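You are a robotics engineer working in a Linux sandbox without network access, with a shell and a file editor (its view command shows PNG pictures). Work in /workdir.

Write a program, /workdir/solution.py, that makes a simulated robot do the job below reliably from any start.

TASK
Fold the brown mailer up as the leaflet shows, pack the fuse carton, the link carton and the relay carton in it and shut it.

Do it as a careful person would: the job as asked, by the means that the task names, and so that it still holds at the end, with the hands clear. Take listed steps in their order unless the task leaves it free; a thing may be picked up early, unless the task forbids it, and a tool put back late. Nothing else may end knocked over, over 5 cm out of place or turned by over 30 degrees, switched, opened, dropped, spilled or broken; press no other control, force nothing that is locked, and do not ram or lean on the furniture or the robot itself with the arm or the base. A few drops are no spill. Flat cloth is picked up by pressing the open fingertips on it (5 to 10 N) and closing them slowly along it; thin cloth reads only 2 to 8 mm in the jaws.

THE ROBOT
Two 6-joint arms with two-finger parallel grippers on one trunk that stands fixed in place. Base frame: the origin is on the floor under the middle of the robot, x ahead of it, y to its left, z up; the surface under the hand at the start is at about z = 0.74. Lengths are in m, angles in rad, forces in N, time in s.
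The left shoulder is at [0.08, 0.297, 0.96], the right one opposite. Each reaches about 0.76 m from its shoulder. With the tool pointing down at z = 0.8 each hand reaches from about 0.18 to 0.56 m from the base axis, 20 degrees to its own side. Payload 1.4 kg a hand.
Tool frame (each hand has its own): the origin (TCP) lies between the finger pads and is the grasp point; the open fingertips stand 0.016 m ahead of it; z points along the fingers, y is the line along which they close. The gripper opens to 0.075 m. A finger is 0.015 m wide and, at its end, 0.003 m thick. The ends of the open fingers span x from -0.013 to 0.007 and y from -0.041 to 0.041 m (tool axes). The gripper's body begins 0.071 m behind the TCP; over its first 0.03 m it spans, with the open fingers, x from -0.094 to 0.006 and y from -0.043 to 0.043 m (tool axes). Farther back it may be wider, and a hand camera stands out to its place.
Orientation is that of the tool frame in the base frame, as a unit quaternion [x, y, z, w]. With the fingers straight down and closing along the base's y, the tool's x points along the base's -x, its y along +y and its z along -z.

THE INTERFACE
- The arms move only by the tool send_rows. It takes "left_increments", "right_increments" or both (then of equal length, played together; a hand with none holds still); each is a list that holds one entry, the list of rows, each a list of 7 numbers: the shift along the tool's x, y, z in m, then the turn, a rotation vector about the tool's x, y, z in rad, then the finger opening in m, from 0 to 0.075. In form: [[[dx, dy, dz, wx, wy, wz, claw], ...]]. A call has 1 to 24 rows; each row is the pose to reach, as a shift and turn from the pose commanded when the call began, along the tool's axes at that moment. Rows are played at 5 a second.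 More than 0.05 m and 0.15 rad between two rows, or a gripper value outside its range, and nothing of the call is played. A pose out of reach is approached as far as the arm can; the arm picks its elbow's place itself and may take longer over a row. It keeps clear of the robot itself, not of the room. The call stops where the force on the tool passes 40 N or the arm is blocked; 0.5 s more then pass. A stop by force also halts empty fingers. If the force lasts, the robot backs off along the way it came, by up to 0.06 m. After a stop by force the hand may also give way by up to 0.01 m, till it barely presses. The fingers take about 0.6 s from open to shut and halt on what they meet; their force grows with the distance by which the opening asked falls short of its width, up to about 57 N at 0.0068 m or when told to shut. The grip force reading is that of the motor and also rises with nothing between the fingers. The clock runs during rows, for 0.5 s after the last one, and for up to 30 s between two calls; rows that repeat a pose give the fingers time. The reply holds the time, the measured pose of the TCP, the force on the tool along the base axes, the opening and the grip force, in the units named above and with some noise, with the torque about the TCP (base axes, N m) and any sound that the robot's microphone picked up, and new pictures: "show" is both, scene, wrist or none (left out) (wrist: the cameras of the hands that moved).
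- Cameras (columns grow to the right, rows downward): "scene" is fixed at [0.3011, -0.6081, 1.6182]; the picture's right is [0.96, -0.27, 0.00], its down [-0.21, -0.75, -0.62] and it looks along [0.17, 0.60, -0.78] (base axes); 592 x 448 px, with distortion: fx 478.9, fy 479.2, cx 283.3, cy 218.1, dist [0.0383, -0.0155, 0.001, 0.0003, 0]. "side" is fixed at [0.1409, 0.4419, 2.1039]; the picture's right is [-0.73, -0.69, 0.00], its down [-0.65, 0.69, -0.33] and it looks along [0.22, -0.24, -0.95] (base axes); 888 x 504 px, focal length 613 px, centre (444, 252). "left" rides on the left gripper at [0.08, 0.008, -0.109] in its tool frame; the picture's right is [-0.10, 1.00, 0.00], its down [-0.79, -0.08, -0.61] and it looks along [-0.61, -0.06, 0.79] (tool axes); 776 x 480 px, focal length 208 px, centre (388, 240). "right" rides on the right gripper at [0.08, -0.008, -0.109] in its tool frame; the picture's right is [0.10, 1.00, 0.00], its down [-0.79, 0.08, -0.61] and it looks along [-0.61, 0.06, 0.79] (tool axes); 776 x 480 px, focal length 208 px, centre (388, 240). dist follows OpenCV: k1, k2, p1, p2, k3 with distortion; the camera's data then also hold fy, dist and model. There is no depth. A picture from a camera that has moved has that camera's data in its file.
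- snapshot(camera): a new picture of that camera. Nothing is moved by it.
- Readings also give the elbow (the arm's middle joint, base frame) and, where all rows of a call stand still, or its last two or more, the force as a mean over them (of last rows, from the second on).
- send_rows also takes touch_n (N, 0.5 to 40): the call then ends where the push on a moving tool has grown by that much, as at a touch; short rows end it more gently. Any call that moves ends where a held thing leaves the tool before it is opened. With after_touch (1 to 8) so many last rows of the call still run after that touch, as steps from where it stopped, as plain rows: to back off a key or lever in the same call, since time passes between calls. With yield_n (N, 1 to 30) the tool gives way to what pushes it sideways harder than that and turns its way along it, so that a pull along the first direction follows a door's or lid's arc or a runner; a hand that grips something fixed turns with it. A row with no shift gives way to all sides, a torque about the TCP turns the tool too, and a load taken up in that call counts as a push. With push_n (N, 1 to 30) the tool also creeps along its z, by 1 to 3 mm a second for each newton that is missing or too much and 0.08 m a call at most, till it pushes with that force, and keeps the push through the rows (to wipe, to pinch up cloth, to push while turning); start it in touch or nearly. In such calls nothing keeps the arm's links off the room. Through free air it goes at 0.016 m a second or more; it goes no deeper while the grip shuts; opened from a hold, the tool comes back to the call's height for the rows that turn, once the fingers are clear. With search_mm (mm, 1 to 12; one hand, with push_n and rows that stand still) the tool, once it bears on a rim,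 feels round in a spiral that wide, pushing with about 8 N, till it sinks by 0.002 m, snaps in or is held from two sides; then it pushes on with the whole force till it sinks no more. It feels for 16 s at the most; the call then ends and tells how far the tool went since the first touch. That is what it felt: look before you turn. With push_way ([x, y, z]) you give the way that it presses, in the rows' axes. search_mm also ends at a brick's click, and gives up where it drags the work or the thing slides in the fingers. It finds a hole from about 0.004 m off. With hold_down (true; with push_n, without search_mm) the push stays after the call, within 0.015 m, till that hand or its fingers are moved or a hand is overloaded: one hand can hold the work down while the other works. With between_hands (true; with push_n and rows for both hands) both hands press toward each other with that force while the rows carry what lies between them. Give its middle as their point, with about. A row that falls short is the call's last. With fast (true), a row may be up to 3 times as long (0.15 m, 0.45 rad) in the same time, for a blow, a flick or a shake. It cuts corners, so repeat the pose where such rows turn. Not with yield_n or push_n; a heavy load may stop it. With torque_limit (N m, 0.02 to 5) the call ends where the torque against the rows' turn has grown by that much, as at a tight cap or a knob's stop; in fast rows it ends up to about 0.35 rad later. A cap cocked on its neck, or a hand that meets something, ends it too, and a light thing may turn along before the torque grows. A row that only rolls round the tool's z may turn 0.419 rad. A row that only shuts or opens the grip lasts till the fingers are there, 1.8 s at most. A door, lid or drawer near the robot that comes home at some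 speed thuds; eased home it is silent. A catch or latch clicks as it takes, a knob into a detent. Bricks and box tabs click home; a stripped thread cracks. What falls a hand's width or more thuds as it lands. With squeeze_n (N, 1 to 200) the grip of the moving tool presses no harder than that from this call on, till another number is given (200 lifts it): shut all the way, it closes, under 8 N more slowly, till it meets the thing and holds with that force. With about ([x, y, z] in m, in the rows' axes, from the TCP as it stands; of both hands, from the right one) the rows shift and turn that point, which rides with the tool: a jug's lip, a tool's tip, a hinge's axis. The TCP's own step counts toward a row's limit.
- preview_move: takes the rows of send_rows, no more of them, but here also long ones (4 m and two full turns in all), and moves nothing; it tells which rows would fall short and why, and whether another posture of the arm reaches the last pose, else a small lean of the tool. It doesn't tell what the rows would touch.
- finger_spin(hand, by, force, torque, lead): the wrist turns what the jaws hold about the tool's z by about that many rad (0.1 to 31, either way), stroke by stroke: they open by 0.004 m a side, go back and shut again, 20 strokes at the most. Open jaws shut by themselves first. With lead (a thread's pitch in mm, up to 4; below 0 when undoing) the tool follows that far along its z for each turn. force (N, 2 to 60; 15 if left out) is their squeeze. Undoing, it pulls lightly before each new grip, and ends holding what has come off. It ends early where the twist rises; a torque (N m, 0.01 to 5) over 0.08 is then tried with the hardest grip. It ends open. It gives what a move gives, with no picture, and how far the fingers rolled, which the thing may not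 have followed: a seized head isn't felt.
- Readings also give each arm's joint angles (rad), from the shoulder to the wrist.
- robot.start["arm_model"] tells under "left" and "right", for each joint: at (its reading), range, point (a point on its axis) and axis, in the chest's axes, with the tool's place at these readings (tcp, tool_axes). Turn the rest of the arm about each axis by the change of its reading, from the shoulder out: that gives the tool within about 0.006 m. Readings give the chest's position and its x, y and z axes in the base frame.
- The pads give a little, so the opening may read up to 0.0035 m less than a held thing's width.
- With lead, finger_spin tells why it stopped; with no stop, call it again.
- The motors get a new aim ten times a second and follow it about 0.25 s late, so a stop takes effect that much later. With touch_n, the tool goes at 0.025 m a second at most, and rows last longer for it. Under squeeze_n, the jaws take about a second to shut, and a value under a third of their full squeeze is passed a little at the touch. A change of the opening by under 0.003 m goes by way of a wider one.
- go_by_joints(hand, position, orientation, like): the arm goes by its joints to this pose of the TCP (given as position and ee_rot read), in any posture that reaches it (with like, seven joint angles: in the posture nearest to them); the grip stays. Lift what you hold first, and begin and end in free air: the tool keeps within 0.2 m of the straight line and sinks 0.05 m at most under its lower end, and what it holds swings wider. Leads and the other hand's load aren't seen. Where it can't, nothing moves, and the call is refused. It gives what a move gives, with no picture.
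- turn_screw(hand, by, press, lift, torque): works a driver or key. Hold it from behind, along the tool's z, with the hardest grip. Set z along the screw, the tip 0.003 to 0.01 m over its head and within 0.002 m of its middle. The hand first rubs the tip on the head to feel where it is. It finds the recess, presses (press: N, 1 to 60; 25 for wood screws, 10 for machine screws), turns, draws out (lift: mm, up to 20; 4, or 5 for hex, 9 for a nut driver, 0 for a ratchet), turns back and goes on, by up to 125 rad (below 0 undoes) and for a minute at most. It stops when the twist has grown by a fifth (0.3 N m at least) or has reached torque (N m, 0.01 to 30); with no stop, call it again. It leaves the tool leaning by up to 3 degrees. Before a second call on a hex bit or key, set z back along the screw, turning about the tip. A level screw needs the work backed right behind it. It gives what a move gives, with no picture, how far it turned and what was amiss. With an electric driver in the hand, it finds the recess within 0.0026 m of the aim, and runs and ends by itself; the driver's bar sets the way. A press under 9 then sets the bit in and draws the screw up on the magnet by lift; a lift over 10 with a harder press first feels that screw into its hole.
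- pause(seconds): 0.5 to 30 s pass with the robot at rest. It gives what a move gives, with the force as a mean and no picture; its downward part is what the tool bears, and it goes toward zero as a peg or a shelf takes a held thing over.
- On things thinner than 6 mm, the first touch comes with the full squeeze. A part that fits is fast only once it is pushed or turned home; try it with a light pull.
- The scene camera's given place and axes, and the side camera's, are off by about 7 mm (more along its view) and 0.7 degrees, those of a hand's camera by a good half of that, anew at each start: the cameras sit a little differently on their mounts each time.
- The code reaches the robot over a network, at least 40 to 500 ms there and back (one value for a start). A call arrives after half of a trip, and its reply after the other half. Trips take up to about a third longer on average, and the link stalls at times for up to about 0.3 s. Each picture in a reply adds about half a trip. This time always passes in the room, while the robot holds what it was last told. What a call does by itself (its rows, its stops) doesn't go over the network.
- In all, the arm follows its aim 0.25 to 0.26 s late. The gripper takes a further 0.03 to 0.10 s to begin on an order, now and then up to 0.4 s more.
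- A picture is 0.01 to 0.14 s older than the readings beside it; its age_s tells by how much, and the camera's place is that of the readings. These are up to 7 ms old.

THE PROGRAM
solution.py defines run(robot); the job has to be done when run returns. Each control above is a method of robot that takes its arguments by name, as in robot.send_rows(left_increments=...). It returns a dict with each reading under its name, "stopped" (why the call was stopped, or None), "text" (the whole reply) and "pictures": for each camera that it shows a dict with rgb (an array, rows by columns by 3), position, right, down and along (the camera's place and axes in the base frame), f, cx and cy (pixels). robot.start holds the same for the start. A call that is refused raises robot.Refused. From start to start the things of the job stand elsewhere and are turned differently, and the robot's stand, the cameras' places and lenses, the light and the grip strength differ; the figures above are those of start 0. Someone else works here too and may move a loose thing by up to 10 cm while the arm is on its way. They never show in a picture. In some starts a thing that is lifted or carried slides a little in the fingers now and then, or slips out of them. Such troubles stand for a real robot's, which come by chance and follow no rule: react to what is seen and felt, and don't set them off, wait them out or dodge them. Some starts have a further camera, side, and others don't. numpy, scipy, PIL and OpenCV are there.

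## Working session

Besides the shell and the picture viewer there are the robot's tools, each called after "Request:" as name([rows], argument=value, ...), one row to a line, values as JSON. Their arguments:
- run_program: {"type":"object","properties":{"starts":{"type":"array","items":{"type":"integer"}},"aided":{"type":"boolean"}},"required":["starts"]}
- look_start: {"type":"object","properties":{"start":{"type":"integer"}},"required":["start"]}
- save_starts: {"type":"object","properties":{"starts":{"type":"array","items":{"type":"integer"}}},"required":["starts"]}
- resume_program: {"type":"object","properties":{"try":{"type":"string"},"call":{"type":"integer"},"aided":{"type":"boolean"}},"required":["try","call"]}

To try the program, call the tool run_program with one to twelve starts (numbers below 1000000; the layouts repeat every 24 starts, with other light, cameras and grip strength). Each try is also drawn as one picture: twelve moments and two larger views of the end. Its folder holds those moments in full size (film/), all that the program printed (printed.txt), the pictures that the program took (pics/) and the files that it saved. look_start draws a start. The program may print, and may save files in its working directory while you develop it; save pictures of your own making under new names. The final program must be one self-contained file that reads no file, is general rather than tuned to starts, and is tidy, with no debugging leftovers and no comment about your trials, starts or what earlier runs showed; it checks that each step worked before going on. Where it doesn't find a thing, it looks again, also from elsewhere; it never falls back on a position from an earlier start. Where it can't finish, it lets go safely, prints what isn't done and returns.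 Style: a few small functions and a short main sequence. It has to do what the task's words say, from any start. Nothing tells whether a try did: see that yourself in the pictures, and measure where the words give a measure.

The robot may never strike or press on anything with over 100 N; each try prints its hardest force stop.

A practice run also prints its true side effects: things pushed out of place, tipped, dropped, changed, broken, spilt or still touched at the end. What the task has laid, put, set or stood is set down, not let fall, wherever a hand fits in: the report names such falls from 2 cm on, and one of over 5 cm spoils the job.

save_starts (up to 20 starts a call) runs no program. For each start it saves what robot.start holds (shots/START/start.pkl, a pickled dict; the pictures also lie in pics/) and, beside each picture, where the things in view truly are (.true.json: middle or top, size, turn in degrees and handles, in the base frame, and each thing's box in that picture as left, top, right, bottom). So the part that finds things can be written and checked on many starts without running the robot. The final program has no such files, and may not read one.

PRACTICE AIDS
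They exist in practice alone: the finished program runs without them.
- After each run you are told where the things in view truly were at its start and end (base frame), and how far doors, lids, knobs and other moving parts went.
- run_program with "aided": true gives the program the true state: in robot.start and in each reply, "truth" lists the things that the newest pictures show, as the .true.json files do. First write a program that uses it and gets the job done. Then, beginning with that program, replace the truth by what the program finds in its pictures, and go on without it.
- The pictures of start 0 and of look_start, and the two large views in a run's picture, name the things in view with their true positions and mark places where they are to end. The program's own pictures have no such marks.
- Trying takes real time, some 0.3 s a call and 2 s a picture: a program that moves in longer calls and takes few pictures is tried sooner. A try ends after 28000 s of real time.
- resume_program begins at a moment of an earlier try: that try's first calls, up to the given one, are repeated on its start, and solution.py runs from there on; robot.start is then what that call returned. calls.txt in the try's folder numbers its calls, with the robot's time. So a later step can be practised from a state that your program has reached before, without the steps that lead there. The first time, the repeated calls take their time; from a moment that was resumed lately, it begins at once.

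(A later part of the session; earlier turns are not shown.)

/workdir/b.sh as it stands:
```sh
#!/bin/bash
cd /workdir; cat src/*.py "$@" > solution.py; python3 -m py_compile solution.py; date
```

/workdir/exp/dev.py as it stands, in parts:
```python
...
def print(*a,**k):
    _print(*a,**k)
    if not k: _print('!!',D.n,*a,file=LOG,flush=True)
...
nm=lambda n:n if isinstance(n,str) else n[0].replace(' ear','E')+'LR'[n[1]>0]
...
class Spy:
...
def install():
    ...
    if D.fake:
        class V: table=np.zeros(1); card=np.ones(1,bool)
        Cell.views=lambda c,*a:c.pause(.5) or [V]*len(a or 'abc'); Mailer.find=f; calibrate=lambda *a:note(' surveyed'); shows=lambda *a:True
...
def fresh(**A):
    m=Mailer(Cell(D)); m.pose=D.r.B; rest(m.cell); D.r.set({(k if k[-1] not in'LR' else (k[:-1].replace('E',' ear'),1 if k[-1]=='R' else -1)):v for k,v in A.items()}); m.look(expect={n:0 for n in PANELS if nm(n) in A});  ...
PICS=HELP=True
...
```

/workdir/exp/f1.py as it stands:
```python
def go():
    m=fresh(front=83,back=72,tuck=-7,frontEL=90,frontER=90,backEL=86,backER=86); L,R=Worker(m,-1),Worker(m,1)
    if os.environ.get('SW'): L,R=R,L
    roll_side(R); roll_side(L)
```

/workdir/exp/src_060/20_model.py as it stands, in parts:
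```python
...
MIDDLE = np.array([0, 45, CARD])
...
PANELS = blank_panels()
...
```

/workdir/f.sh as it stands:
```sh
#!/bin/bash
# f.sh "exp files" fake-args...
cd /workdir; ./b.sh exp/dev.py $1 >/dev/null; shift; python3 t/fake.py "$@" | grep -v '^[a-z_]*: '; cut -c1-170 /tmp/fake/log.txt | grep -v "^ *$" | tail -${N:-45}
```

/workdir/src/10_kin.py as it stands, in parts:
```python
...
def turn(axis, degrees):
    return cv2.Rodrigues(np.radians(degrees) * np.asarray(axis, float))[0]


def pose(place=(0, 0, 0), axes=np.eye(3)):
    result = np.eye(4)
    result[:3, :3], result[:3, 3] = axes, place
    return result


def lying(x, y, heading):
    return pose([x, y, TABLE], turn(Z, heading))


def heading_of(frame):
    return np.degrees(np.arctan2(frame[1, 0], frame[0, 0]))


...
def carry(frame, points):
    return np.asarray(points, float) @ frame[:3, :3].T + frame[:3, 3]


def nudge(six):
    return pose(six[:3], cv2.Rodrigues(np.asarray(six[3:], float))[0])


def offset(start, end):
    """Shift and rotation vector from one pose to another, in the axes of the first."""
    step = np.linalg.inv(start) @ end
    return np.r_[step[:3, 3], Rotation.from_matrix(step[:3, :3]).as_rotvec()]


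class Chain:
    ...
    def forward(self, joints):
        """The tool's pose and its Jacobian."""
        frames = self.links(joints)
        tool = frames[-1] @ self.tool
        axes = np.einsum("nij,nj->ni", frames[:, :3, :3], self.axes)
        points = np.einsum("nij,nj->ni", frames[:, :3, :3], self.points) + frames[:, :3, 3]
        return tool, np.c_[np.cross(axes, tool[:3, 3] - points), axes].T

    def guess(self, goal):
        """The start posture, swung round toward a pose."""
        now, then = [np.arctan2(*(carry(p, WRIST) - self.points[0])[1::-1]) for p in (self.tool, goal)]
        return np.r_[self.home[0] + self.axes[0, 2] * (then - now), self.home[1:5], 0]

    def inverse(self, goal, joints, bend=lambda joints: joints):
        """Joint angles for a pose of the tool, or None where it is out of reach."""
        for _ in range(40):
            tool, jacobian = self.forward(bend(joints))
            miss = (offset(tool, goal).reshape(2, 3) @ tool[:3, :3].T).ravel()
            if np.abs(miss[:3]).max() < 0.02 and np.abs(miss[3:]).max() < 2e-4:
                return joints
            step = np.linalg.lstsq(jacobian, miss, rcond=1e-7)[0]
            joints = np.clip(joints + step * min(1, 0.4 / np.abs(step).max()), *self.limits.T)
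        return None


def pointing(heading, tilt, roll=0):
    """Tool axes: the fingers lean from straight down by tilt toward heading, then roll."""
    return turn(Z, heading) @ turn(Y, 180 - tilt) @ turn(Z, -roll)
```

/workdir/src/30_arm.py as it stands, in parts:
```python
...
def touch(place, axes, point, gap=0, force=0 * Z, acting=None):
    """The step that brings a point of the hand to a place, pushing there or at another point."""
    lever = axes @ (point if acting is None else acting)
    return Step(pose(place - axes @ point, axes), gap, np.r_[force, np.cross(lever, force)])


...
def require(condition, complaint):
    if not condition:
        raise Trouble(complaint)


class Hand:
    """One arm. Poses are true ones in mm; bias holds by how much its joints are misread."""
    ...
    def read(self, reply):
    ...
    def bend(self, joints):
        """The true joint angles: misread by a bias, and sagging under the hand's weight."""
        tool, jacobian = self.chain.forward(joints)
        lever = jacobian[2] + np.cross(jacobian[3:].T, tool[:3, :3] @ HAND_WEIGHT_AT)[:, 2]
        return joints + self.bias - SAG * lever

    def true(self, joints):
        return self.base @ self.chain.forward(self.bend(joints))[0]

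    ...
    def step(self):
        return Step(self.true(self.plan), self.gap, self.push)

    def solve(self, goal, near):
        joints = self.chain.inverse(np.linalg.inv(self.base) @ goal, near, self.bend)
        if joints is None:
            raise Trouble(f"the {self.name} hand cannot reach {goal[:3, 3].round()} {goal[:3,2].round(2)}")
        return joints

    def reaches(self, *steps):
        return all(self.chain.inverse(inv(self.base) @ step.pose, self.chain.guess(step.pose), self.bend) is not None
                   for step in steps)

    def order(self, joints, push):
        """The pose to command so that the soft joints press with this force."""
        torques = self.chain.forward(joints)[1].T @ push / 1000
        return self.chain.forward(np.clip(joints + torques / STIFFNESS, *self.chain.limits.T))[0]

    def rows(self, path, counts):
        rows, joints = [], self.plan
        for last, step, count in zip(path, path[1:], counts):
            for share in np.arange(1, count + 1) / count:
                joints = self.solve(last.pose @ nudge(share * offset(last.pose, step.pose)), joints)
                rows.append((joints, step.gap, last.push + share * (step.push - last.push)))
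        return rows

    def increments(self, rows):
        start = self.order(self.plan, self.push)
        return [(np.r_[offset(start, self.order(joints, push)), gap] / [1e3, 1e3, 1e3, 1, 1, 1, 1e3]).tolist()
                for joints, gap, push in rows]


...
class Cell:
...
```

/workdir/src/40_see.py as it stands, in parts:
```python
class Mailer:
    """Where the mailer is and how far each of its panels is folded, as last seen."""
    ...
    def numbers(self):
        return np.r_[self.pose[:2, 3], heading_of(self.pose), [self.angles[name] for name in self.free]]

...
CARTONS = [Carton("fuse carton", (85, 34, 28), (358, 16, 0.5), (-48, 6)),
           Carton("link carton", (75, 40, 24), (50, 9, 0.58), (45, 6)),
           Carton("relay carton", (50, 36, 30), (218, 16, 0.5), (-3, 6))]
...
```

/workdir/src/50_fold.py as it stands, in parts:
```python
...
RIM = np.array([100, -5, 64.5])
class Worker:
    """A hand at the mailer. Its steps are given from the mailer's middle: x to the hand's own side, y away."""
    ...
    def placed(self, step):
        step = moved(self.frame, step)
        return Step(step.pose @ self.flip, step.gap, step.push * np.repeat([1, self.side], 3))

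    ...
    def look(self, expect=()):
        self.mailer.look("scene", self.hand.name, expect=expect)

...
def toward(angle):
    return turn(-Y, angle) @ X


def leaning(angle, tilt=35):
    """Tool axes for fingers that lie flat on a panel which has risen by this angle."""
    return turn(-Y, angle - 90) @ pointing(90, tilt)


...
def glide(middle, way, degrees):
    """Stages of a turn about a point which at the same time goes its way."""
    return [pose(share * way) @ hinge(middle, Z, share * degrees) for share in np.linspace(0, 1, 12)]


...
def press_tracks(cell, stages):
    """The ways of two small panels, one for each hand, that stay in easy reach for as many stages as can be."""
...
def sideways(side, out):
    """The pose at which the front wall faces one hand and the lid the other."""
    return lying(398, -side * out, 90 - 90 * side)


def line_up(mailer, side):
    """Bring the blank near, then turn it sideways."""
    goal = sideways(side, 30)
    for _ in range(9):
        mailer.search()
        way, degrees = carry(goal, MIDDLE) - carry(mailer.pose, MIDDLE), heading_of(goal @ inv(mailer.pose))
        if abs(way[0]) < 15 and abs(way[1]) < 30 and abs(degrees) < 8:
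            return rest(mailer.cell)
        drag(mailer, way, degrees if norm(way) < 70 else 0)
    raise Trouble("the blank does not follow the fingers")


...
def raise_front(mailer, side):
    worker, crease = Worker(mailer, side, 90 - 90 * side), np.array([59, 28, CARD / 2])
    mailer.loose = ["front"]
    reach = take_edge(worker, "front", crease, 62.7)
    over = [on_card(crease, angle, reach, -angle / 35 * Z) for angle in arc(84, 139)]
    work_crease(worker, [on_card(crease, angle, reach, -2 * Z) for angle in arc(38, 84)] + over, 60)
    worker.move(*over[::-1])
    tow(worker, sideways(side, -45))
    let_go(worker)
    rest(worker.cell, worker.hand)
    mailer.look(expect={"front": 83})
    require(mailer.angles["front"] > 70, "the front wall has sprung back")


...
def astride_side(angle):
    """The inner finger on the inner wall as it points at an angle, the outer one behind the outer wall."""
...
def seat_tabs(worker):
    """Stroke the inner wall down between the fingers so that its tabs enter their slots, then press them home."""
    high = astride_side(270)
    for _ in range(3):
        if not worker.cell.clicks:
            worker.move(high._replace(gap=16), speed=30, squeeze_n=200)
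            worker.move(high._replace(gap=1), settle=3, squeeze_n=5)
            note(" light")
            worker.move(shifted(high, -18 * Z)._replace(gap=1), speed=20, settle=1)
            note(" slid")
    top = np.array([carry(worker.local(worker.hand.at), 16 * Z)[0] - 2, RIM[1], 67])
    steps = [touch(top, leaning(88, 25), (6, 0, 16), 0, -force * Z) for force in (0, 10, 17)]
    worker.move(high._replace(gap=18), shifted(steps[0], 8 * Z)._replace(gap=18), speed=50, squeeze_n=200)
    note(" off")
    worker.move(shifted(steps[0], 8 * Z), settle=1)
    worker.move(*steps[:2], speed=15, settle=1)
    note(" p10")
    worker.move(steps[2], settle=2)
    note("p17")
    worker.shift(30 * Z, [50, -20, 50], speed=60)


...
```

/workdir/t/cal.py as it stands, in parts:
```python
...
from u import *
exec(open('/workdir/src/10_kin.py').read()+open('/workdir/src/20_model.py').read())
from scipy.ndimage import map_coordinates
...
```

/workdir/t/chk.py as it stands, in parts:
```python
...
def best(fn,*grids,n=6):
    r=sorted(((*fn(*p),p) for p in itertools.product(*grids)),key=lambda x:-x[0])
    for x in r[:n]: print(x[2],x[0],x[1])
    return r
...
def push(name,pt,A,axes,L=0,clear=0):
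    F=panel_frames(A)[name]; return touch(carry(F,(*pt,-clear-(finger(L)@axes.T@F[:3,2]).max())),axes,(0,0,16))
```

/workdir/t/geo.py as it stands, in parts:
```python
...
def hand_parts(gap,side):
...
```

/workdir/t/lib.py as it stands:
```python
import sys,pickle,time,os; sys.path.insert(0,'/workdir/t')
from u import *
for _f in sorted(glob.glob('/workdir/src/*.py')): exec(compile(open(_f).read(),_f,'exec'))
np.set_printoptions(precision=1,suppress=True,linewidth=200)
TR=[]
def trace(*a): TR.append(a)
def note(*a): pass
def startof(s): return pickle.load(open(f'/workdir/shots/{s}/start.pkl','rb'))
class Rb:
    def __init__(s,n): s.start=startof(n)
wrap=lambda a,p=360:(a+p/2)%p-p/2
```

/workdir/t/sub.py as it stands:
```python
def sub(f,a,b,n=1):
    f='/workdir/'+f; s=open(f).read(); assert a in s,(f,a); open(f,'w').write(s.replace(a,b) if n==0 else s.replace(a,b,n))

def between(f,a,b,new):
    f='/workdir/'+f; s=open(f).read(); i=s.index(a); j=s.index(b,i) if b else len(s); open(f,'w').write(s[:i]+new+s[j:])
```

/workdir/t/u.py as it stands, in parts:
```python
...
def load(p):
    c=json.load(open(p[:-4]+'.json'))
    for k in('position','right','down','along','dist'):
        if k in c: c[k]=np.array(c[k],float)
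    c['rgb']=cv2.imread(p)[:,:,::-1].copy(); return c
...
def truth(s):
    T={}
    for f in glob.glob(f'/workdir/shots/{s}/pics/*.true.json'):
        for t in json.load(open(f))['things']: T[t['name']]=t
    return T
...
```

```bash
cd /workdir && python3 - <<'E'
exec(open('t/sub.py').read())
sub('exp/dev.py',"class V: table=np.zeros(1); card=np.ones(1,bool)","class V: table=np.zeros(1); card=np.ones(1,bool); overlap=lambda f:0")
sub('exp/dev.py',"m.look(expect={n:0 for n in PANELS if nm(n) in A}); return m","m.look(expect={n:0 for n in PANELS if nm(n) in A}); m.loose=['lid'] if 'innerL' in A else [n for n in('front','back','tuck') if n in A]; return m")
E
KS=.7 MU=.9 N=100 ./f.sh exp/f1.py 22 420 0 -90
```

```text
dry run ok
7 10s hold front l e[0 0 0] F[0 -1 8] g3.2 (420, 0, -90, 0) front=90 back=65 tuck=-7 frontER=90 backER=86 frontEL=90 backEL=86
       Lf/front:58N
10 14s lifted l e[-2 1 -1] F[0 0 -1] g3.2 (419, 0, -90, 14) front=76 back=61 outerL=2
       Lf/front:60N
12 18s down l e[1 -1 0] F[1 0 13] g3.2 (419, -1, -90, 0) front=90 back=65 outerR=7 rimR=4 innerR=4 outerL=0
       Rf/innerR:1N Lf/front:67N Rf/table:4
13 23s under r e[1 0 -1] F[1 0 0] g-4.0 (419, 0, -90, 0) backER=89 outerR=89 rimR=2 innerR=2
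       Rf/innerR:3N Lf/front:60N Rf/table:4
16 28s astride 195 r e[2 2 1] F[4 -1 4] g51.5  back=64 backER=98 outerR=90 rimR=34 innerR=76
       Rf/innerR:6N Rf/outerR:19N Lf/front:63N Rf/front_earR:3
17 31s left l e[0 0 0] F[1 0 0] g26.0 (419, 1, -90, 0) front=83 backER=94 rimR=41 innerR=70
       Rf/innerR:4N Rf/outerR:5N Lf/front:3 Rf/front_earR:3
23 44s upright l e[-3 0 -1] F[-1 0 5] g3.1 (419, 5, -90, 0) lid=38 tuck=-8 backER=88 outerR=87 rimR=44 innerR=66
       Rf/innerR:2N Rf/outerR:6N Lf/tuck:63N Rf/front_earR:3
24 46s astride 232 r e[-4 4 14] F[15 -10 31] g42.5 (420, 5, -90, 0) frontER=99 backER=94 outerR=91 rimR=22 innerR=107
       Rf/innerR:44N Rf/outerR:31N Lf/tuck:60N Rf/front_earR:4
25 47s astride 248 r e[-10  4 12] F[9 -6 20] g39.6  frontER=90 backER=89 outerR=89 innerR=110
       Rf/innerR:74N Rf/outerR:46N Lf/tuck:60N Rf/front_earR:4 Rf/rimR:8
26 47s astride 260 r e[-14  4 12] F[7 -5 19] g39.0  
       Rf/innerR:78N Rf/outerR:35N Lf/tuck:58N Rf/front_earR:4 Rf/rimR:4
27 48s astride 270 r e[-18  5 11] F[6 -5 18] g38.8  
       Rf/innerR:81N Rf/outerR:36N Lf/tuck:60N Rf/rimR:2 Rf/front_earR:4
29 50s light r e[-19  6 13] F[-1 -5 20] g42.0  rimR=24 innerR=105
       Rf/innerR:75N Rf/outerR:37N Lf/tuck:60N Rf/rimR:2 Rf/front_earR:4
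30 52s slid r e[-25 10 22] F[3 -10 36] g51.1  frontER=102 backER=94 outerR=92 rimR=22 innerR=107
       Rf/innerR:52N Rf/outerR:21N Lf/tuck:59N Rf/rimR:2 Rf/front_earR:4 Rf/back_earR:8
32 54s light r e[-20  8  8] F[-4 0 5] g49.5 (419, 3, -90, 0) frontER=90 backER=89 outerR=89 rimR=25 innerR=104
       Rf/innerR:58N Rf/outerR:41N Lf/tuck:63N Rf/rimR:2 Rf/front_earR:5 Rf/back_earR:6 RF/rimR:7 RF/innerR:8 Rm5/tuck:9
33 55s slid r e[-22 11 10] F[-5 0 8] g53.3 (419, 2, -90, 0) rimR=24 innerR=105
       Rf/innerR:26N Lf/tuck:64N Rf/outerR:9N Rf/rimR:2 RF/outerR:3 RF/rimR:4 Rf/back_earR:4 Rf/front_earR:5 RF/innerR:7 Rm5/tuck:9 RF/front_earR:9
35 58s light r e[-8 0 2] F[-2 -1 2] g54.3 (408, -13, -90, 3) lid=36 tuck=-6 rimR=26 innerR=102 outerL=3
       Rf/innerR:51N Rf/outerR:44N Lf/tuck:69N RF/outerR:2 Rf/rimR:2 RF/rimR:2 Rf/back_earR:3 Rf/front_earR:4 RF/innerR:5 RF/front_earR:7
36 59s slid r e[-10  5  5] F[-2 -1 6] g53.8 (412, -10, -90, 1) tuck=-7 innerR=103 outerL=1
       Lf/tuck:68N Rf/innerR:13N Rf/outerR:10N RF/outerR:2 RF/rimR:2 Rf/rimR:2 Rf/back_earR:4 Rf/front_earR:4 RF/innerR:5 RF/front_earR:6 Rf/floor:6 Rm5/tuck:8
37 61s off r e[23 -16 -13] F[-3  1 -12] g51.9 (390, -32, -89, 17) lid=47 tuck=-4 rimR=19 innerR=111 outerL=-0
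       Rf/innerR:60N Rf/outerR:53N Lf/tuck:68N RF/outerR:1 RF/rimR:1 Rf/rimR:1 Rf/back_earR:3 Rf/front_earR:4 RF/innerR:4 RF/front_earR:5 Rf/floor:6
39 63s p10 r e[8 -14 -12] F[-4 0 -3] g51.2 (390, -16, -88, 23) lid=56 tuck=-5 rimR=21 innerR=110
       Rf/innerR:58N Rf/outerR:47N Lf/tuck:68N RF/outerR:1 RF/rimR:2 Rf/rimR:2 Rf/front_earR:4 Rf/back_earR:4 RF/innerR:5 RF/front_earR:5 Rf/floor:6
40 65s p17 r e[8 -18 -15] F[-5 0 -2] g51.1 (386, -16, -88, 22) lid=54 tuck=-4
       Rf/innerR:51N Rf/outerR:43N Lf/tuck:66N RF/outerR:2 Rf/rimR:3 RF/rimR:3 Rf/back_earR:4 Rf/front_earR:4 RF/front_earR:6 RF/innerR:6 Rf/floor:6
42 69s left l e[0 0 0] F[0 0 0] g40.0 (378, -60, -87, 30) front=80 lid=26 tuck=-7
       Lf/tuck:68N Rf/innerR:55N Rf/outerR:42N Rbody/front:19N Rbody/front_earR:14N RF/outerR:2 RF/front:2 RF/rimR:3 Rf/rimR:3 Rf/front_earR:4 Rf/back_earR:4 RF/front_ear
TROUBLE the tabs have not clicked home
END 43 73s real 11s (264, -301, -80, 57) {'fuse carton': (530, 385, 740, 0, 0), 'link carton': (530, -385, 740, 0, 0), 'relay carton': (470, 462, 740, 0, 0)} front=83 bac
!! 43 dry run ok
```

```bash
cd /workdir && python3 - <<'E'
exec(open('t/sub.py').read())
f='src/50_fold.py'
sub(f,"    high = astride_side(270)\n","    high = astride_side(270)\n    require(worker.hand.opening < 25, \"the inner wall is caught on the ears\")\n")
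sub(f,"    top = np.array([carry(","    require(worker.hand.opening < 13, \"the inner wall is caught on the floor\")\n    top = np.array([carry(")
E
sed -i 's/back=72/back=78/' exp/f1.py
MU=.9 N=100 ./f.sh exp/f1.py 22 420 0 -90
```

```text
dry run ok
7 10s hold front l e[0 0 0] F[0 -1 8] g3.2 (420, 0, -90, 0) front=90 back=75 tuck=-7 frontER=90 backER=86 frontEL=90 backEL=86
       Lf/front:57N
10 14s lifted l e[-2 1 -1] F[0 0 -1] g3.2 (419, 0, -90, 14) front=76 back=72 outerL=2
       Lf/front:59N
12 18s down l e[0 -1 0] F[1 0 13] g3.2 (419, -1, -90, 0) front=90 back=75 outerR=7 rimR=4 innerR=4 outerL=0
       Rf/innerR:1N Lf/front:63N Rf/table:4
13 23s under r e[1 0 -1] F[1 0 0] g-4.0 (419, 0, -90, 0) backER=89 outerR=88 rimR=3 innerR=2
       Rf/innerR:4N Lf/front:60N Rf/table:4
16 28s astride 195 r e[2 2 1] F[3 -1 3] g51.3 (419, 1, -90, 0) back=78 backER=95 outerR=90 rimR=67 innerR=41
       Rf/innerR:4N Rf/outerR:13N Lf/front:61N Rf/front_earR:3
17 31s left l e[0 0 0] F[1 0 0] g26.0 (420, 1, -90, 0) front=83
       Rf/innerR:2N Rf/outerR:3N Lf/front:1N Rf/front_earR:3
23 43s upright l e[-2 -3 0] F[-2 -1 6] g3.1 (424, 4, -90, 0) back=89 lid=5 tuck=0 backER=89 outerR=85 rimR=69
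       Rf/innerR:2N Rf/outerR:4N Lf/tuck:67N Rf/front_earR:4 Rf/back_earR:8
24 45s astride 232 r e[0 3 2] F[2 0 3] g39.1  frontER=89 outerR=88 rimR=80 innerR=64
       Rf/innerR:2N Rf/outerR:6N Lf/tuck:65N Rf/front_earR:3 Rf/back_earR:7
25 46s astride 248 r e[0 2 0] F[0 1 -2] g23.9 (423, 3, -90, 2) back=90 rimR=76 innerR=86
       Rf/innerR:2N Rf/outerR:3N Lf/tuck:64N Rf/front_earR:3 RF/innerR:7 Rf/back_earR:7 RF/outerR:7 Rf/rimR:8 RF/rimR:8
26 46s astride 260 r e[0 2 0] F[0 1 -2] g15.5 (423, 3, -90, 4) back=91 lid=6 outerR=89 rimR=80 innerR=93
       Lf/tuck:64N Rf/outerR:2N Rf/innerR:2N RF/innerR:2 Rf/front_earR:3 Rf/rimR:3 RF/outerR:4 RF/rimR:4 RF/front_earR:6 Rf/back_earR:6 Rm5/tuck:8
27 47s astride 270 r e[0 1 -1] F[0 1 -2] g9.9 (422, 3, -90, 4) rimR=90 innerR=90
       Rf/innerR:8N Lf/tuck:65N Rf/outerR:8N RF/innerR:1 RF/outerR:1 Rf/rimR:1 RF/rimR:1 Rf/front_earR:3 RF/front_earR:4 Rf/back_earR:5 Rm5/tuck:7
28 49s off r e[0 0 0] F[0 0 0] g18.0 (423, 2, -90, 0) back=89 lid=4
       Lf/tuck:60N Rf/outerR:2 Rf/innerR:4 RF/tuck:4 Rf/rimR:4 RF/lid:4 Rf/front_earR:6 RF/wingR:6 Rm5/tuck:8 Rf/back_earR:8 RF/rimR:9
30 51s p10 r e[0 -1 -1] F[0 0 9] g-4.0  tuck=-1 frontER=90 backER=90 outerR=90
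       Rf/rimR:8N Lf/tuck:60N Rf/innerR:2 Rf/outerR:2 RF/tuck:4 RF/lid:4 RF/wingR:4
31 52s p17 r e[0 -1 -1] F[0 0 16] g-4.0  
       Rf/rimR:13N Lf/tuck:59N Rf/innerR:2 Rf/outerR:2 RF/lid:4 RF/wingR:4 RF/tuck:6
33 57s left l e[0 0 0] F[0 0 0] g40.0  back=84 lid=-0 tuck=-7
       Rf/rimR:12N Lf/tuck:60N Rf/innerR:2 RF/tuck:2 Rf/outerR:2 RF/lid:4 RF/wingR:4
40 68s hold front r e[0 0 0] F[0 -1 8] g3.1  front=90
       Rf/front:58N
43 72s lifted r e[2 -2 -2] F[-1 0 -1] g3.2 (420, 2, -90, 8) front=83
       Rf/front:60N
45 76s down r e[1 -1 0] F[1 -1 15] g3.2 (422, 1, -90, 0) front=90 outerL=6 rimL=4 innerL=3
       Lf/innerL:1N Rf/front:60N Lf/table:5
46 81s under l e[-1 0 -1] F[-1 0 0] g-4.0 (422, 0, -91, 0) backEL=89 outerL=86 rimL=3 innerL=2
       Lf/innerL:3N Rf/front:62N Lf/table:5
49 86s astride 195 l e[-2 2 1] F[-2 0 1] g51.7 (423, -1, -90, 0) backEL=90 outerL=90 rimL=94 innerL=10
       Lf/innerL:5N Lf/outerL:10N Rf/front:60N Lf/front_earL:3 Lf/back_earL:8
50 88s astride 232 l e[-1 3 1] F[-2 0 2] g39.1  outerL=88 rimL=88 innerL=56
       Lf/innerL:4N Lf/outerL:5N Rf/front:67N Lf/front_earL:3 Lf/back_earL:6
51 89s astride 248 l e[-1 -1 -1] F[0 1 -2] g24.0 (422, -1, -90, 1) rimL=85 innerL=77
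       Lf/innerL:2N Lf/outerL:3N Rf/front:68N Lf/front_earL:3 Lf/back_earL:5 LF/innerL:7 LF/outerL:8 Lf/rimL:8 LF/rimL:8
52 90s astride 260 l e[-1 -2 -2] F[0 0 -3] g15.6 (422, -1, -90, 2) front=91 outerL=89 rimL=86 innerL=86
       Lf/innerL:2N Lf/outerL:4N Rf/front:57N Lf/front_earL:3 Lf/rimL:4 LF/rimL:5 LF/innerL:5 Lf/back_earL:5 LF/outerL:6
53 90s astride 270 l e[0 -1 -3] F[1 1 -5] g10.0  rimL=90 innerL=90
       Lf/innerL:9N Lf/outerL:8N Rf/front:59N Lf/rimL:1 Lf/front_earL:3 Lf/back_earL:3 LF/rimL:4 LF/innerL:5 LF/outerL:5
54 92s off l e[0 0 0] F[0 0 0] g18.0 (422, -1, -90, 0) front=90
       Rf/front:59N Lf/outerL:3 Lf/innerL:3 Lf/rimL:4 Lf/back_earL:7 Lf/front_earL:7 LF/rimL:8
56 94s p10 l e[0 -1 -1] F[0 0 9] g-4.0  outerL=90
       Lf/rimL:9N Rf/front:60N Lf/innerL:2 Lf/outerL:2
57 96s p17 l e[0 -1 -1] F[0 0 16] g-4.0  
       Lf/rimL:13N Rf/front:60N Lf/innerL:2 Lf/outerL:2
END 60 101s real 15s (422, -1, -90, 0) {'fuse carton': (530, 385, 740, 0, 0), 'link carton': (530, -385, 740, 0, 0), 'relay carton': (470, 462, 740, 0, 0)} front=90 back=
!! 60 dry run ok
```

```bash
cd /workdir && python3 - <<'E'
exec(open('t/sub.py').read())
sub('src/50_fold.py',"16 * Z)[0] - 2, RIM[1], 67])","16 * Z)[0] - 2, -22, 67])")
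E
cat t/geo.py t/chk.py; cat t/u.py
```

```text
# convex piece model of the robot (dev only)
from scipy.spatial import ConvexHull
import itertools
def box(x,y,z): return np.array(list(itertools.product(x,y,z)),float)
def cyl(a,b,r,n=10):
    a,b=np.array(a,float),np.array(b,float); d=(b-a)/np.linalg.norm(b-a); u=np.cross(d,X if abs(d[0])<.8 else Y); u/=np.linalg.norm(u); v=np.cross(d,u)
    t=np.arange(n)*2*np.pi/n; ring=r*(np.cos(t)[:,None]*u+np.sin(t)[:,None]*v); return np.r_[a+ring,b+ring]
def hand_parts(gap,side):
    P={}
    for s in(1,-1):
        sec=lambda x0,th,z:box((x0,7),(s*gap/2,s*(gap/2+th)),(z,))
        P['f%+d'%s]=np.r_[sec(-6,3,16),sec(-48,19,-35)]
        P['F%+d'%s]=np.r_[sec(-48,19,-35),sec(-90,27,-55),sec(-92,35,-72)]
    P['body']=box((-94,6),(-45,45),(-71,-92)); P['motor']=cyl((-44,0,-92),(-44,0,-198),30)
    P['cam']=box((66,102),(-8*side-18,-8*side+18),(-138,-102)); P['rod']=cyl((-20,0,-132),(80,-8*side,-125),7,6)
    return P
def arm_parts(h,q,gap):
    qq=h.bend(q); F=h.base@h.chain.links(qq); T=F[-1]@h.chain.tool
    P={k:carry(T,v) for k,v in hand_parts(gap,h.side).items()}
    p=np.array([carry(f,a) for f,a in zip(F,h.chain.points)]); ax=np.array([f[:3,:3]@a for f,a in zip(F,h.chain.axes)])
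    w=carry(T,(-44,0,-166)); out=ax[4]*np.sign(ax[4]@(p[4]-w))
    P['m5']=cyl(w+30*out,w+88*out,31); P['l4']=np.r_[cyl(p[3]-35*ax[3],p[3]+35*ax[3],32),cyl(w+30*out,w+60*out,31)]
    P['fore']=cyl(p[2],p[3],36)
    return P
def card_parts(B,angles):
    F=panel_frames(angles); P={}
    for n,(_,_,_,o) in PANELS.items(): P[n if isinstance(n,str) else '%s%+d'%n]=carry(B@F[n],np.r_[np.c_[o,0*o[:,0]],np.c_[o,0*o[:,0]+3]])
    return P
def wire(im,prj,P,col,s=1):
    for v in P.values():
        H=ConvexHull(v); uv=prj(v)*s
        for i,(sx,nb) in enumerate(zip(H.simplices,H.neighbors)):
            for k in range(3):
                if nb[k]>i and H.equations[i,:3]@H.equations[nb[k],:3]<.99:
                    a,b=np.delete(sx,k); cv2.line(im,tuple((uv[a]*16).astype(int)),tuple((uv[b]*16).astype(int)),col,1,cv2.LINE_AA,4)
# kinematic clearance checker (dev only). exec this; uses current src/*.py
import sys,glob,os
_src=open('/workdir/t/fake.py').read().replace("open('/workdir/solution.py').read()","''.join(open(f).read() for f in sorted(glob.glob('/workdir/src/*.py')))").split("if __name__")[0]
exec(_src); os.chdir('/workdir'); np.set_printoptions(precision=1,suppress=True,linewidth=200)
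class Chk:
    def __init__(s,x=400,y=0,yaw=-90):
        s.B=pose([x,y,740],turn(Z,yaw)); s.R=R=FakeRobot(18,s.B); s.m,s.d=R.m,R.d; s.m.geom_margin[s.m.geom_contype>1]=.02; s.m.opt.enableflags=0
        s.H={-1:R.H['left'],1:R.H['right']}; s.gn=[s.m.geom(i).name for i in range(s.m.ngeom)]; s.frames=[]
        s.park={k:Step(pose([300,-k*420,950],pointing(0,0))) for k in(1,-1)}; s.pq={k:s.H[k].solve(p.pose,s.H[k].chain.guess(p.pose)) for k,p in s.park.items()}
    def at(s,steps,angles,q=None,keep=False):
        """steps {side:Step in blank frame} -> joints, joint margin, {pair:dist}"""
        d=s.d; d.qpos[:]=s.m.qpos0; Q={}; jm=99
        for n,a in angles.items(): d.qpos[s.R.adr[s.R.names.index(n)]]=np.radians(a)
        for i,k in enumerate((-1,1)):
            h=s.H[k]; g=0; Q[k]=s.pq[k]
            if k in steps:
                T=s.B@steps[k].pose; g=steps[k].gap; Q[k]=h.solve(T,q[k] if q else h.chain.guess(T))
                jm=min(jm,np.degrees(np.abs(h.chain.limits-Q[k][:,None]).min()))
            d.qpos[8*i:8*i+6]=Q[k]-h.chain.home; d.qpos[8*i+6:8*i+8]=g/2000
        mujoco.mj_kinematics(s.m,d); mujoco.mj_collision(s.m,d); D={}
        for (a,b),x in zip(d.contact.geom,d.contact.dist):
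            if s.m.geom_contype[a]<s.m.geom_contype[b]: a,b=b,a
            if s.m.geom_contype[a]>1: key=s.gn[a]+'/'+s.gn[b]; D[key]=min(D.get(key,99),x*1000)
        if keep: s.frames.append({n:carry(pose(1000*d.xpos[b],d.xmat[b].reshape(3,3)),v) for n,v in s.R.V.items() for b in[s.m.geom(n).bodyid[0]]}); pickle.dump((s.B,s.frames),open('/tmp/fake/frames.pkl','wb'))
        return Q,jm,D
    def path(s,seq,ok='^$',keep=False):
        import re
        q=None; J=99; D={}
        try:
            for steps,angles in seq:
                q,jm,d=s.at(steps,angles,q,keep); J=min(J,jm)
                for k,v in d.items():
                    if not re.search(ok,k): D[k]=min(D.get(k,99),v)
        except Trouble: return -99,'unreachable'
        w=sorted(D.items(),key=lambda x:x[1])[:3]
        return round(min([J*1.5]+[v for _,v in w]),1),f'J{J:.0f} '+' '.join(f'{k}:{v:.0f}' for k,v in w)
def spot(name,point,angles): return carry(panel_frames(angles)[name],point)
def best(fn,*grids,n=6):
    r=sorted(((*fn(*p),p) for p in itertools.product(*grids)),key=lambda x:-x[0])
    for x in r[:n]: print(x[2],x[0],x[1])
    return r
def ax(s,h,t,r=0): return pointing(90+s*(h-90),t,s*r)
def finger(L): return np.array([(x,s*(3+.31*l),-l) for l in(0,L) for x in(7,-6-.82*l) for s in(1,-1)])
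def push(name,pt,A,axes,L=0,clear=0):
    F=panel_frames(A)[name]; return touch(carry(F,(*pt,-clear-(finger(L)@axes.T@F[:3,2]).max())),axes,(0,0,16))
import cv2,numpy as np,json,glob
def load(p):
    c=json.load(open(p[:-4]+'.json'))
    for k in('position','right','down','along','dist'):
        if k in c: c[k]=np.array(c[k],float)
    c['rgb']=cv2.imread(p)[:,:,::-1].copy(); return c
def proj(c,P):
    d=np.asarray(P,float)-c['position']; z=d@c['along']; x=d@c['right']/z; y=d@c['down']/z
    if 'dist' in c:
        k1,k2,p1,p2,k3=c['dist']; r=x*x+y*y; k=1+k1*r+k2*r*r+k3*r**3
        x,y=x*k+2*p1*x*y+p2*(r+2*x*x),y*k+p1*(r+2*y*y)+2*p2*x*y
    return np.stack([c['cx']+c['f']*x,c['cy']+c.get('fy',c['f'])*y],-1)
def truth(s):
    T={}
    for f in glob.glob(f'/workdir/shots/{s}/pics/*.true.json'):
        for t in json.load(open(f))['things']: T[t['name']]=t
    return T
def mont(files,out,cols=3,scale=1.,crop=None):
    ims=[]
    for f in files:
        im=cv2.imread(f) if isinstance(f,str) else f
        if crop: im=im[crop[1]:crop[3],crop[0]:crop[2]]
        im=cv2.resize(im,None,fx=scale,fy=scale,interpolation=cv2.INTER_CUBIC if scale>1 else cv2.INTER_AREA)
        if isinstance(f,str): cv2.putText(im,f.split('/')[-1][:-4],(3,14),0,0.5,(0,0,255),1)
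        ims.append(im)
    H=max(i.shape[0] for i in ims);W=max(i.shape[1] for i in ims)
    rows=-(-len(ims)//cols); M=np.zeros((rows*H,cols*W,3),np.uint8)
    for k,i in enumerate(ims): M[k//cols*H:k//cols*H+i.shape[0],k%cols*W:k%cols*W+i.shape[1]]=i
    cv2.imwrite(out,M)
```

```bash
cd /workdir && cat > t/ghost.py <<'E'
# kinematic sweep of the whole job over calibrations and pose errors (dev only)
exec(open('/workdir/t/lib.py').read()); exec(open('/workdir/t/geo.py').read())
import collections,copy
from multiprocessing import Pool
NZ=float(os.environ.get('NZ',1))
def where():
    f=sys._getframe(2); n=[]
    while f:
        if '/src/' in f.f_code.co_filename and f.f_code.co_name not in('solve','rows','move','swing','play','attempt','run','fold_up','fill','close','<dictcomp>','<listcomp>','shift','pinch','work_crease','approach','lead'): n.append(f'{f.f_code.co_name}:{f.f_lineno}')
        f=f.f_back
    return '>'.join(n[::-1])
def job(a):
    run_,seed=a; rng=np.random.default_rng(seed*1000+int(run_.split('start')[1])); U=lambda *s:rng.uniform(-1,1,len(s))*s*NZ
    S=pickle.load(open(f'/workdir/runs/{run_}/states.pkl','rb')); c=Cell(type('R',(),{'start':S['start'],'Refused':KeyError})); s=S[58]
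    for h in c.hands.values(): vars(h).update(s['h'][h.name]); h.force=np.array([0,0,20.])
    m=Mailer(c); T=truth(rng.integers(24)); P=lambda t:lying(t['centre'][0]*1000,t['centre'][1]*1000,t['yaw']); m.pose=P(T['brown mailer']); K={k.name:P(T[k.name]) for k in CARTONS}; out=[]
    def jog(*s): e=U(*s); m.pose=lying(*(m.pose[:2,3]+e[:2]),heading_of(m.pose)+e[2])
    def solve(h,goal,near):
        q=h.chain.inverse(inv(h.base)@goal,near,h.bend)
        if q is None:
            r=least_squares(lambda q:offset(h.true(q),goal)*[1,1,1,57,57,57],np.clip(near,*(h.chain.limits+[1e-6,-1e-6]).T),bounds=h.chain.limits.T); q=r.x
            out.append((where(),'MISS',-norm(r.fun),f'{run_[9:]} {h.name[0]} J{np.argmin(abs(h.chain.limits-q[:,None]).min(1))+1} {m.numbers()[:3].round()}'))
        return q
    def play(c,rows,options):
        w=where()
        for h,own in rows.items():
            inc=np.array(h.increments(own)); F=[np.eye(4)]+[nudge(r[:6]*[1e3,1e3,1e3,1,1,1]) for r in inc]; d=np.array([offset(a,b) for a,b in zip(F,F[1:])]); r=max(norm(d[:,:3],axis=1).max()/50,norm(d[:,3:],axis=1).max()/.15)
            tag=f'{run_[9:]} {h.name[0]} {m.numbers()[:3].round()}'
            if r>.95: out.append((w,'ROW',-r,tag))
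            Q=np.array([h.plan]+[q for q,*_ in own]); j=np.degrees(abs(np.diff(Q,axis=0)).max())
            if j>17: out.append((w,'JUMP',-j,tag))
            mg=np.degrees(abs(h.chain.limits-Q[1:,:,None]).min((0,2)))
            if mg.min()<4: out.append((w,'limit',mg.min(),tag+f' J{mg.argmin()+1}'))
            for q,g,_ in own[::-4]:
                t=h.true(q); V=carry(t,BODY[h.side]); b=np.hypot(np.maximum(V[:,0]-150,0),np.maximum(0,np.maximum(830-V[:,2],V[:,2]-895))).min()
                if b<25: out.append((w,'beam',b,tag))
                if V[:,2].min()<755: out.append((w,'table',V[:,2].min()-740,tag))
            h.plan,h.gap,h.push=own[-1]; h.joints=h.plan
            h.opening=max(9,h.gap) if h.gap else 37 if 'pick' in w or 'set_down' in w or 'pack' in w else 60 if 'span' in w else 3
            if 'seat_tabs' in w and h.push[2]<-5: c.clicks=2
    BODY={sd:np.concatenate([v for k,v in hand_parts(0,sd).items() if k in('cam','motor','body')]) for sd in(1,-1)}
    def look(m,*cams,expect=()):
        for n,v in dict(expect).items(): m.angles[n]=v+U(7 if n=='back' and v<85 else 3)[0]
        jog(1.5,1.5,.7)
    G=globals(); o={k:G[k] for k in('drag','tow','set_down','pick')}; held=[]
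    def drag_(m,way,deg):
        st=[s@m.pose for s in glide(carry(m.pose,MIDDLE),1.1*way,1.1*deg)]; n=press_tracks(c,st).shape[1]; o['drag'](m,way,deg); m.pose=st[max(1,round((n-1)*rng.uniform(.7,.95)))]; jog(6,6,3); held.append(0)
    def tow_(w,g): o['tow'](w,g); jog(8,15 if abs(heading_of(g)+90)>5 else 8,4); w.hand.plan=w.hand.joints=solve(w.hand,m.pose@inv(g)@w.hand.step.pose,w.hand.plan)
    def pick_(c,k,*a): r=o['pick'](c,k,*a); held.append((k,r[1])); return r
    def down_(c,h,step,*a): o['set_down'](c,h,step,*a); k,g=held[-1]; K[k.name]=step.pose@inv(g.pose)@pose(np.r_[U(4,4),0],turn(Z,U(3)[0]))
    Hand.solve,Cell.play,Cell.pause,Cell.views,Mailer.look,Mailer.search=solve,play,lambda *a:0,lambda c,*a:[0]*len(a or 'abc'),look,lambda m:0
    G.update(drag=drag_,tow=tow_,pick=pick_,set_down=down_,locate=lambda v,k:K[k.name],shows=lambda *a:1,survey=lambda m:0)
    def do(w,*a):
        try: w(*a)
        except Trouble as e: out.append((w.__name__,'TROUBLE',0,f'{run_[9:]} {e} {m.numbers()[:3].round()}'))
        if w is line_up: out.append(('line_up','drags',-held.count(0),''))
        if w is raise_back: jog(8,25,3)
    for st in fold_up,fill,close: st(m,do)
    G.update(o); best={}
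    for w,k,v,t in out:
        if (w,k) not in best or v<best[w,k][0]: best[w,k]=(v,t)
    return best
if __name__=='__main__':
    J=[(r,s) for r in [f'061_start{i}' for i in range(12)]+['050_start22','050_start18'] for s in range(int(sys.argv[1]))]; R=collections.defaultdict(list)
    for b in Pool(2).map(job,J):
        for k,v in b.items(): R[k].append(v)
    print(len(J),'jobs')
    for (w,k),v in sorted(R.items(),key=lambda x:(x[0][1],x[0][0])): print(k,w,len(v),'%.1f'%min(v)[0],min(v)[1])
E
time OMP_NUM_THREADS=1 python3 t/ghost.py 3
```

```text
42 jobs
JUMP park:69>set_down:55 1 -18.4 11 l [ 479.   99. -147.]
JUMP raise_back:271 2 -17.4 9 l [401.  34.   4.]
JUMP raise_back:272 2 -17.4 9 l [401.  34.   4.]
JUMP raise_front:245 2 -20.0 6 l [ 402.   22. -175.]
JUMP raise_front:246 2 -20.0 6 l [ 402.   22. -175.]
MISS fold_wing:15 2 -0.4 0 r J4 [426.  -5. -86.]
MISS raise_back:271 4 -2.5 6 l J4 [403.  41.   4.]
MISS raise_back:272 4 -2.5 6 l J4 [403.  41.   4.]
MISS raise_front:243>take_edge:206>span:186 2 -1.7 6 l J4 [ 402.   25. -175.]
MISS raise_front:245 1 -0.6 6 l J4 [ 402.   22. -175.]
MISS raise_front:246 1 -0.6 6 l J4 [ 402.   22. -175.]
beam park:67>pick:44 3 16.2 11 r [ 479.   99. -147.]
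beam park:67>pick:47 3 16.2 11 r [ 479.   99. -147.]
beam park:67>pick:48 1 22.4 11 r [ 479.   99. -147.]
drags line_up 42 -4.0 
limit fold_wing:15 3 0.0 0 r [426.  -5. -86.] J4
limit line_up:159>drag:139 1 3.9 0 r [373. -26. -32.] J4
limit line_up:159>drag:142 1 2.8 0 r [366. -24. -54.] J4
limit park:67>pick:37 2 0.6 0 r [ 455. -161.  -51.] J6
limit park:67>pick:44 2 0.6 0 r [ 455. -161.  -51.] J6
limit park:67>pick:47 2 0.6 0 r [ 455. -161.  -51.] J6
limit park:67>pick:48 2 0.6 0 r [ 455. -161.  -51.] J6
limit raise_back:271 7 0.0 18 l [405.  35.   2.] J4
limit raise_back:272 7 0.0 18 l [405.  35.   2.] J4
limit raise_front:243>take_edge:206>span:186 5 0.0 10 l [ 402.   26. -173.] J4
limit raise_front:245 2 0.0 6 l [ 402.   22. -175.] J4
limit raise_front:246 2 0.0 6 l [ 402.   22. -175.] J4
limit roll_side:426>let_go:228 2 0.7 1 l [428.  -1. -96.] J4
limit roll_side:427>rest:75 2 1.5 1 l [428.  -1. -96.] J4
table roll_side:414>raise_side:362 42 13.5 1 l [426.   4. -94.]
real	1m20.341s
user	2m21.516s
sys	0m0.144s
```

```bash
cd /workdir && python3 - <<'E'
exec(open('t/sub.py').read())
between('src/10_kin.py','    def inverse(','def pointing(','''    def inverse(self, goal, joints, bend=lambda joints: joints, slack=0.12):
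        """Joint angles for a pose of the tool, or None. With a joint at the end of its range the tool may lean by slack."""
        for _ in range(40):
            tool, jacobian = self.forward(bend(joints))
            miss = (offset(tool, goal).reshape(2, 3) @ tool[:3, :3].T).ravel()
            step = np.linalg.lstsq(jacobian, miss, rcond=1e-7)[0]
            step = np.linalg.lstsq(jacobian * (np.clip(joints + step, *self.limits.T) != joints), miss, rcond=1e-7)[0]
            if abs(step).max() < 5e-5:
                return joints if norm(miss[:3]) < 0.5 and norm(miss[3:]) < slack else None
            joints = np.clip(joints + step * min(1, 0.4 / abs(step).max()), *self.limits.T)
        return None


''')
between('src/30_arm.py','    def solve(','    def order(','''    def solve(self, goal, near):
        joints = self.chain.inverse(inv(self.base) @ goal, near, self.bend)
        require(joints is not None, f"the {self.name} hand cannot reach {goal[:3, 3].round()}")
        return joints

    def reaches(self, *steps):
        return all(self.chain.inverse(inv(self.base) @ step.pose, self.chain.guess(step.pose), self.bend, 0.001) is not None
                   for step in steps)

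''')
sub('src/50_fold.py','lying(398, -side','lying(403, -side')
E
time NZ=1.3 OMP_NUM_THREADS=1 python3 t/ghost.py 6
```

```text
84 jobs
JUMP park:69>set_down:55 2 -18.9 9 l [ 479.   99. -147.]
JUMP raise_back:271 2 -19.7 11 l [404.  34.   4.]
JUMP raise_back:272 2 -19.7 11 l [404.  34.   4.]
JUMP raise_front:245 6 -21.5 10 l [ 409.   23. -174.]
JUMP raise_front:246 6 -21.5 10 l [ 409.   23. -174.]
MISS raise_back:271 1 -3.4 6 l J4 [409.  29.   1.]
MISS raise_back:272 1 -3.4 6 l J4 [409.  29.   1.]
beam park:67>pick:44 8 16.2 9 r [ 479.   99. -147.]
beam park:67>pick:47 8 16.2 9 r [ 479.   99. -147.]
beam park:67>pick:48 5 22.4 9 r [ 479.   99. -147.]
drags line_up 84 -4.0 
limit fold_wing:15 10 0.0 0 r [427.  -6. -85.] J4
limit fold_wing:16 4 2.8 2 l [432.  17. -95.] J4
limit line_up:159>drag:142 2 2.8 1 l [ 402.  108. -116.] J4
limit park:67>pick:37 3 0.6 0 r [ 455. -161.  -51.] J6
limit park:67>pick:44 3 0.6 0 r [ 455. -161.  -51.] J6
limit park:67>pick:47 3 0.6 0 r [ 455. -161.  -51.] J6
limit park:67>pick:48 3 0.6 0 r [ 455. -161.  -51.] J6
limit raise_back:271 26 0.0 0 l [403.  29.   5.] J4
limit raise_back:272 26 0.0 0 l [403.  29.   5.] J4
limit raise_front:243>take_edge:206>span:186 13 0.0 0 r [409. -25.  -4.] J4
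limit raise_front:245 5 0.0 10 l [ 409.   23. -174.] J4
limit raise_front:246 5 0.0 10 l [ 409.   23. -174.] J4
limit roll_side:426>let_go:228 4 0.0 0 r [428.  -9. -84.] J4
limit roll_side:427>rest:75 4 0.8 0 r [428.  -9. -84.] J4
table roll_side:414>raise_side:362 84 13.5 1 l [432.  -4. -97.]
real	2m36.179s
user	5m1.057s
sys	0m0.193s
```

```bash
cd /workdir && cat > /tmp/a.py <<'E'
exec(open('/workdir/t/lib.py').read())
c=Cell(Rb(22)); m=Mailer(c); print(np.degrees(c.left.chain.limits).T)
crease=np.array([59,0,1.5])
for name,y,hd,stp in [('back',45,0,lambda t,a:touch(crease+177.2*toward(a)+33*toward(np.interp(a,[48,142],[38,112])),leaning(np.interp(a,[48,142],[38,112]),t),16*Z)),('front',30,180,lambda t,a:touch(crease+28*Y+38.7*toward(a),leaning(a,t),16*Z))]:
  for x,dy,dh,t in [(403,0,0,35),(390,0,0,35),(415,0,0,35),(403,20,0,35),(403,-20,0,35),(403,0,6,35),(403,0,-6,35),(403,0,0,30),(403,0,0,40)]:
    m.pose=lying(x,y+dy,hd+dh); w=Worker(m,-1,hd); o=[]
    for a in (3 if name=='back' else 38,60,98,142):
        g=w.placed(stp(t,a)).pose; q=w.hand.chain.inverse(g,w.hand.chain.guess(g)); o.append(None if q is None else np.degrees(q[2:]).round())
    print(name,x,dy,dh,t,*o)
E
python3 /tmp/a.py
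```

```text
[[-147.4  -87.4    2.6  -87.4    2.6 -117.4]
 [ 172.4  117.4  174.4   87.4  177.4  117.4]]
back 403 0 0 35 [133. -11.  33.   2.] [135.   8.  52.  21.] [111.  30.  99.  34.] [ 46.  73. 130.  48.]
back 390 0 0 35 [135. -10.  33.  -0.] [137.   9.  52.  21.] [113.  30. 100.  35.] [ 50.  73. 130.  49.]
back 415 0 0 35 [130. -11.  33.   4.] [132.   8.  52.  22.] [109.  30.  98.  33.] [ 42.  74. 130.  46.]
back 403 20 0 35 [129.  -3.  32.  -4.] [133.  11.  49.  17.] [113.  30.  97.  31.] [ 58.  67. 130.  46.]
back 403 -20 0 35 [136. -18.  34.   7.] [136.   5.  55.  25.] [108.  31. 101.  36.] [ 27.  84. 130.  49.]
back 403 0 6 35 [144. -23.  35.   8.] [142.   5.  57.  28.] [111.  32. 104.  40.] [ 25.  87. 131.  54.]
back 403 0 -6 35 [120.   2.  32.  -4.] [127.  13.  48.  15.] [110.  29.  94.  27.] [ 60.  63. 130.  41.]
back 403 0 0 30 [126.   3.  33.  -5.] [129.  17.  50.  17.] [105.  36.  95.  33.] [ 30.  85. 127.  49.]
back 403 0 0 40 [139. -25.  33.   9.] [141.  -0.  54.  25.] [116.  24. 103.  34.] [ 57.  64. 134.  46.]
front 403 0 0 35 [141. -53.  56.  43.] [136. -26.  78.  33.] [111.  11. 117.  30.] [ 53.  70. 148.  43.]
front 390 0 0 35 [144. -56.  56.  43.] [139. -28.  79.  34.] [114.  11. 117.  31.] [ 57.  70. 148.  45.]
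front 415 0 0 35 [138. -51.  56.  42.] [133. -25.  78.  33.] [109.  12. 116.  29.] [ 50.  71. 149.  41.]
front 403 20 0 35 [141. -51.  53.  40.] [137. -26.  76.  31.] [115.   8. 115.  28.] [ 64.  62. 149.  40.]
front 403 -20 0 35 [140. -54.  59.  45.] [134. -26.  81.  36.] [107.  14. 117.  32.] [ 38.  80. 148.  46.]
front 403 0 6 35 [146. -61.  62.  48.] [140. -29.  84.  39.] [110.  15. 119.  37.] [ 37.  86. 147.  52.]
front 403 0 -6 35 [134. -44.  51.  37.] [132. -23.  73.  28.] [112.   8. 113.  23.] [ 66.  56. 149.  33.]
front 403 0 0 30 [136. -43.  52.  39.] [131. -18.  75.  31.] [106.  19. 113.  31.] [ 38.  83. 145.  47.]
front 403 0 0 40 [144. -63.  61.  46.] [140. -35.  82.  35.] [117.   3. 120.  29.] [ 65.  58. 151.  38.]
```

```bash
cd /workdir && python3 - <<'E'
exec(open('t/sub.py').read())
f='src/50_fold.py'
sub(f,'sideways(side, -45)','sideways(side, -62)')
sub(f,'sideways(side, 30)','sideways(side, 38)')
sub(f,'abs(way[1]) < 30 and abs(degrees) < 8','abs(way[1]) < 20 and abs(degrees) < 7')
E
time NZ=1.3 OMP_NUM_THREADS=1 python3 t/ghost.py 3; cat > exp/e.py <<'E'
E
(FD=a N=30 ./f.sh exp/e.py 3 >/dev/null; grep -v "^      " /tmp/fakea/log.txt | cut -c1-150 | grep -E "==|!!|END|TROUBLE")
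```

```text
42 jobs
JUMP park:69>set_down:55 1 -18.4 11 l [ 479.   99. -147.]
JUMP raise_front:245 1 -21.0 6 l [ 409.   28. -175.]
JUMP raise_front:246 1 -21.0 6 l [ 409.   28. -175.]
beam park:67>pick:44 3 16.2 11 r [ 479.   99. -147.]
beam park:67>pick:47 3 16.2 11 r [ 479.   99. -147.]
beam park:67>pick:48 1 22.4 11 r [ 479.   99. -147.]
drags line_up 42 -4.0 
limit fold_wing:15 4 0.0 0 r [427.  -6. -85.] J4
limit fold_wing:16 2 3.7 1 l [426.   9. -94.] J4
limit line_up:159>drag:139 1 3.8 0 r [370. -23. -32.] J4
limit line_up:159>drag:142 2 2.5 0 r [360. -16. -55.] J4
limit park:67>pick:37 2 0.6 0 r [ 455. -161.  -51.] J6
limit park:67>pick:44 2 0.6 0 r [ 455. -161.  -51.] J6
limit park:67>pick:47 2 0.6 0 r [ 455. -161.  -51.] J6
limit park:67>pick:48 2 0.6 0 r [ 455. -161.  -51.] J6
limit raise_back:271 3 0.0 6 l [409.  57.   5.] J4
limit raise_back:272 3 0.0 6 l [409.  57.   5.] J4
limit raise_front:243>take_edge:206>span:186 2 0.0 6 l [ 409.   32. -174.] J4
limit raise_front:245 1 0.0 6 l [ 409.   28. -175.] J4
limit raise_front:246 1 0.0 6 l [ 409.   28. -175.] J4
limit roll_side:426>let_go:228 4 0.0 0 r [428.  -9. -84.] J4
limit roll_side:427>rest:75 4 0.8 0 r [428.  -9. -84.] J4
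table roll_side:414>raise_side:362 42 13.5 1 l [432.  -4. -97.]
0 == survey  0s
37 == park  fuse carton 48s
47 == park  link carton 63s
57 == park  relay carton 78s
67 == line_up  1 93s
!! 121 line_up: the blank does not follow the fingers
142 == raise_front  1 236s
165 == raise_back  -1 273s
194 == face_robot -1 325s
203 == fold_ear 1 back ear 338s
212 == fold_ear 1 front ear 354s
222 == fold_ear -1 back ear 373s
238 == fold_ear -1 front ear 401s
248 == roll_side -1 420s
276 == roll_side 1 472s
301 == pack  fuse carton 512s
318 == pack  link carton 538s
333 == pack  relay carton 559s
348 == fold_wing 1 582s
362 == fold_wing -1 606s
378 == fold_tuck -1 635s
386 == shut -1 648s
!! 407 The mailer is folded, packed and shut.
END 407 688s real 145s (410, 9, -86, 0) {'fuse carton': (409, 58, 743, -175, 0), 'link carton': (422, -36, 743, -179, 0), 'relay carton': (428, 12, 74
!! 407 dry run ok
real	1m22.162s
user	2m25.389s
sys	0m0.113s
```

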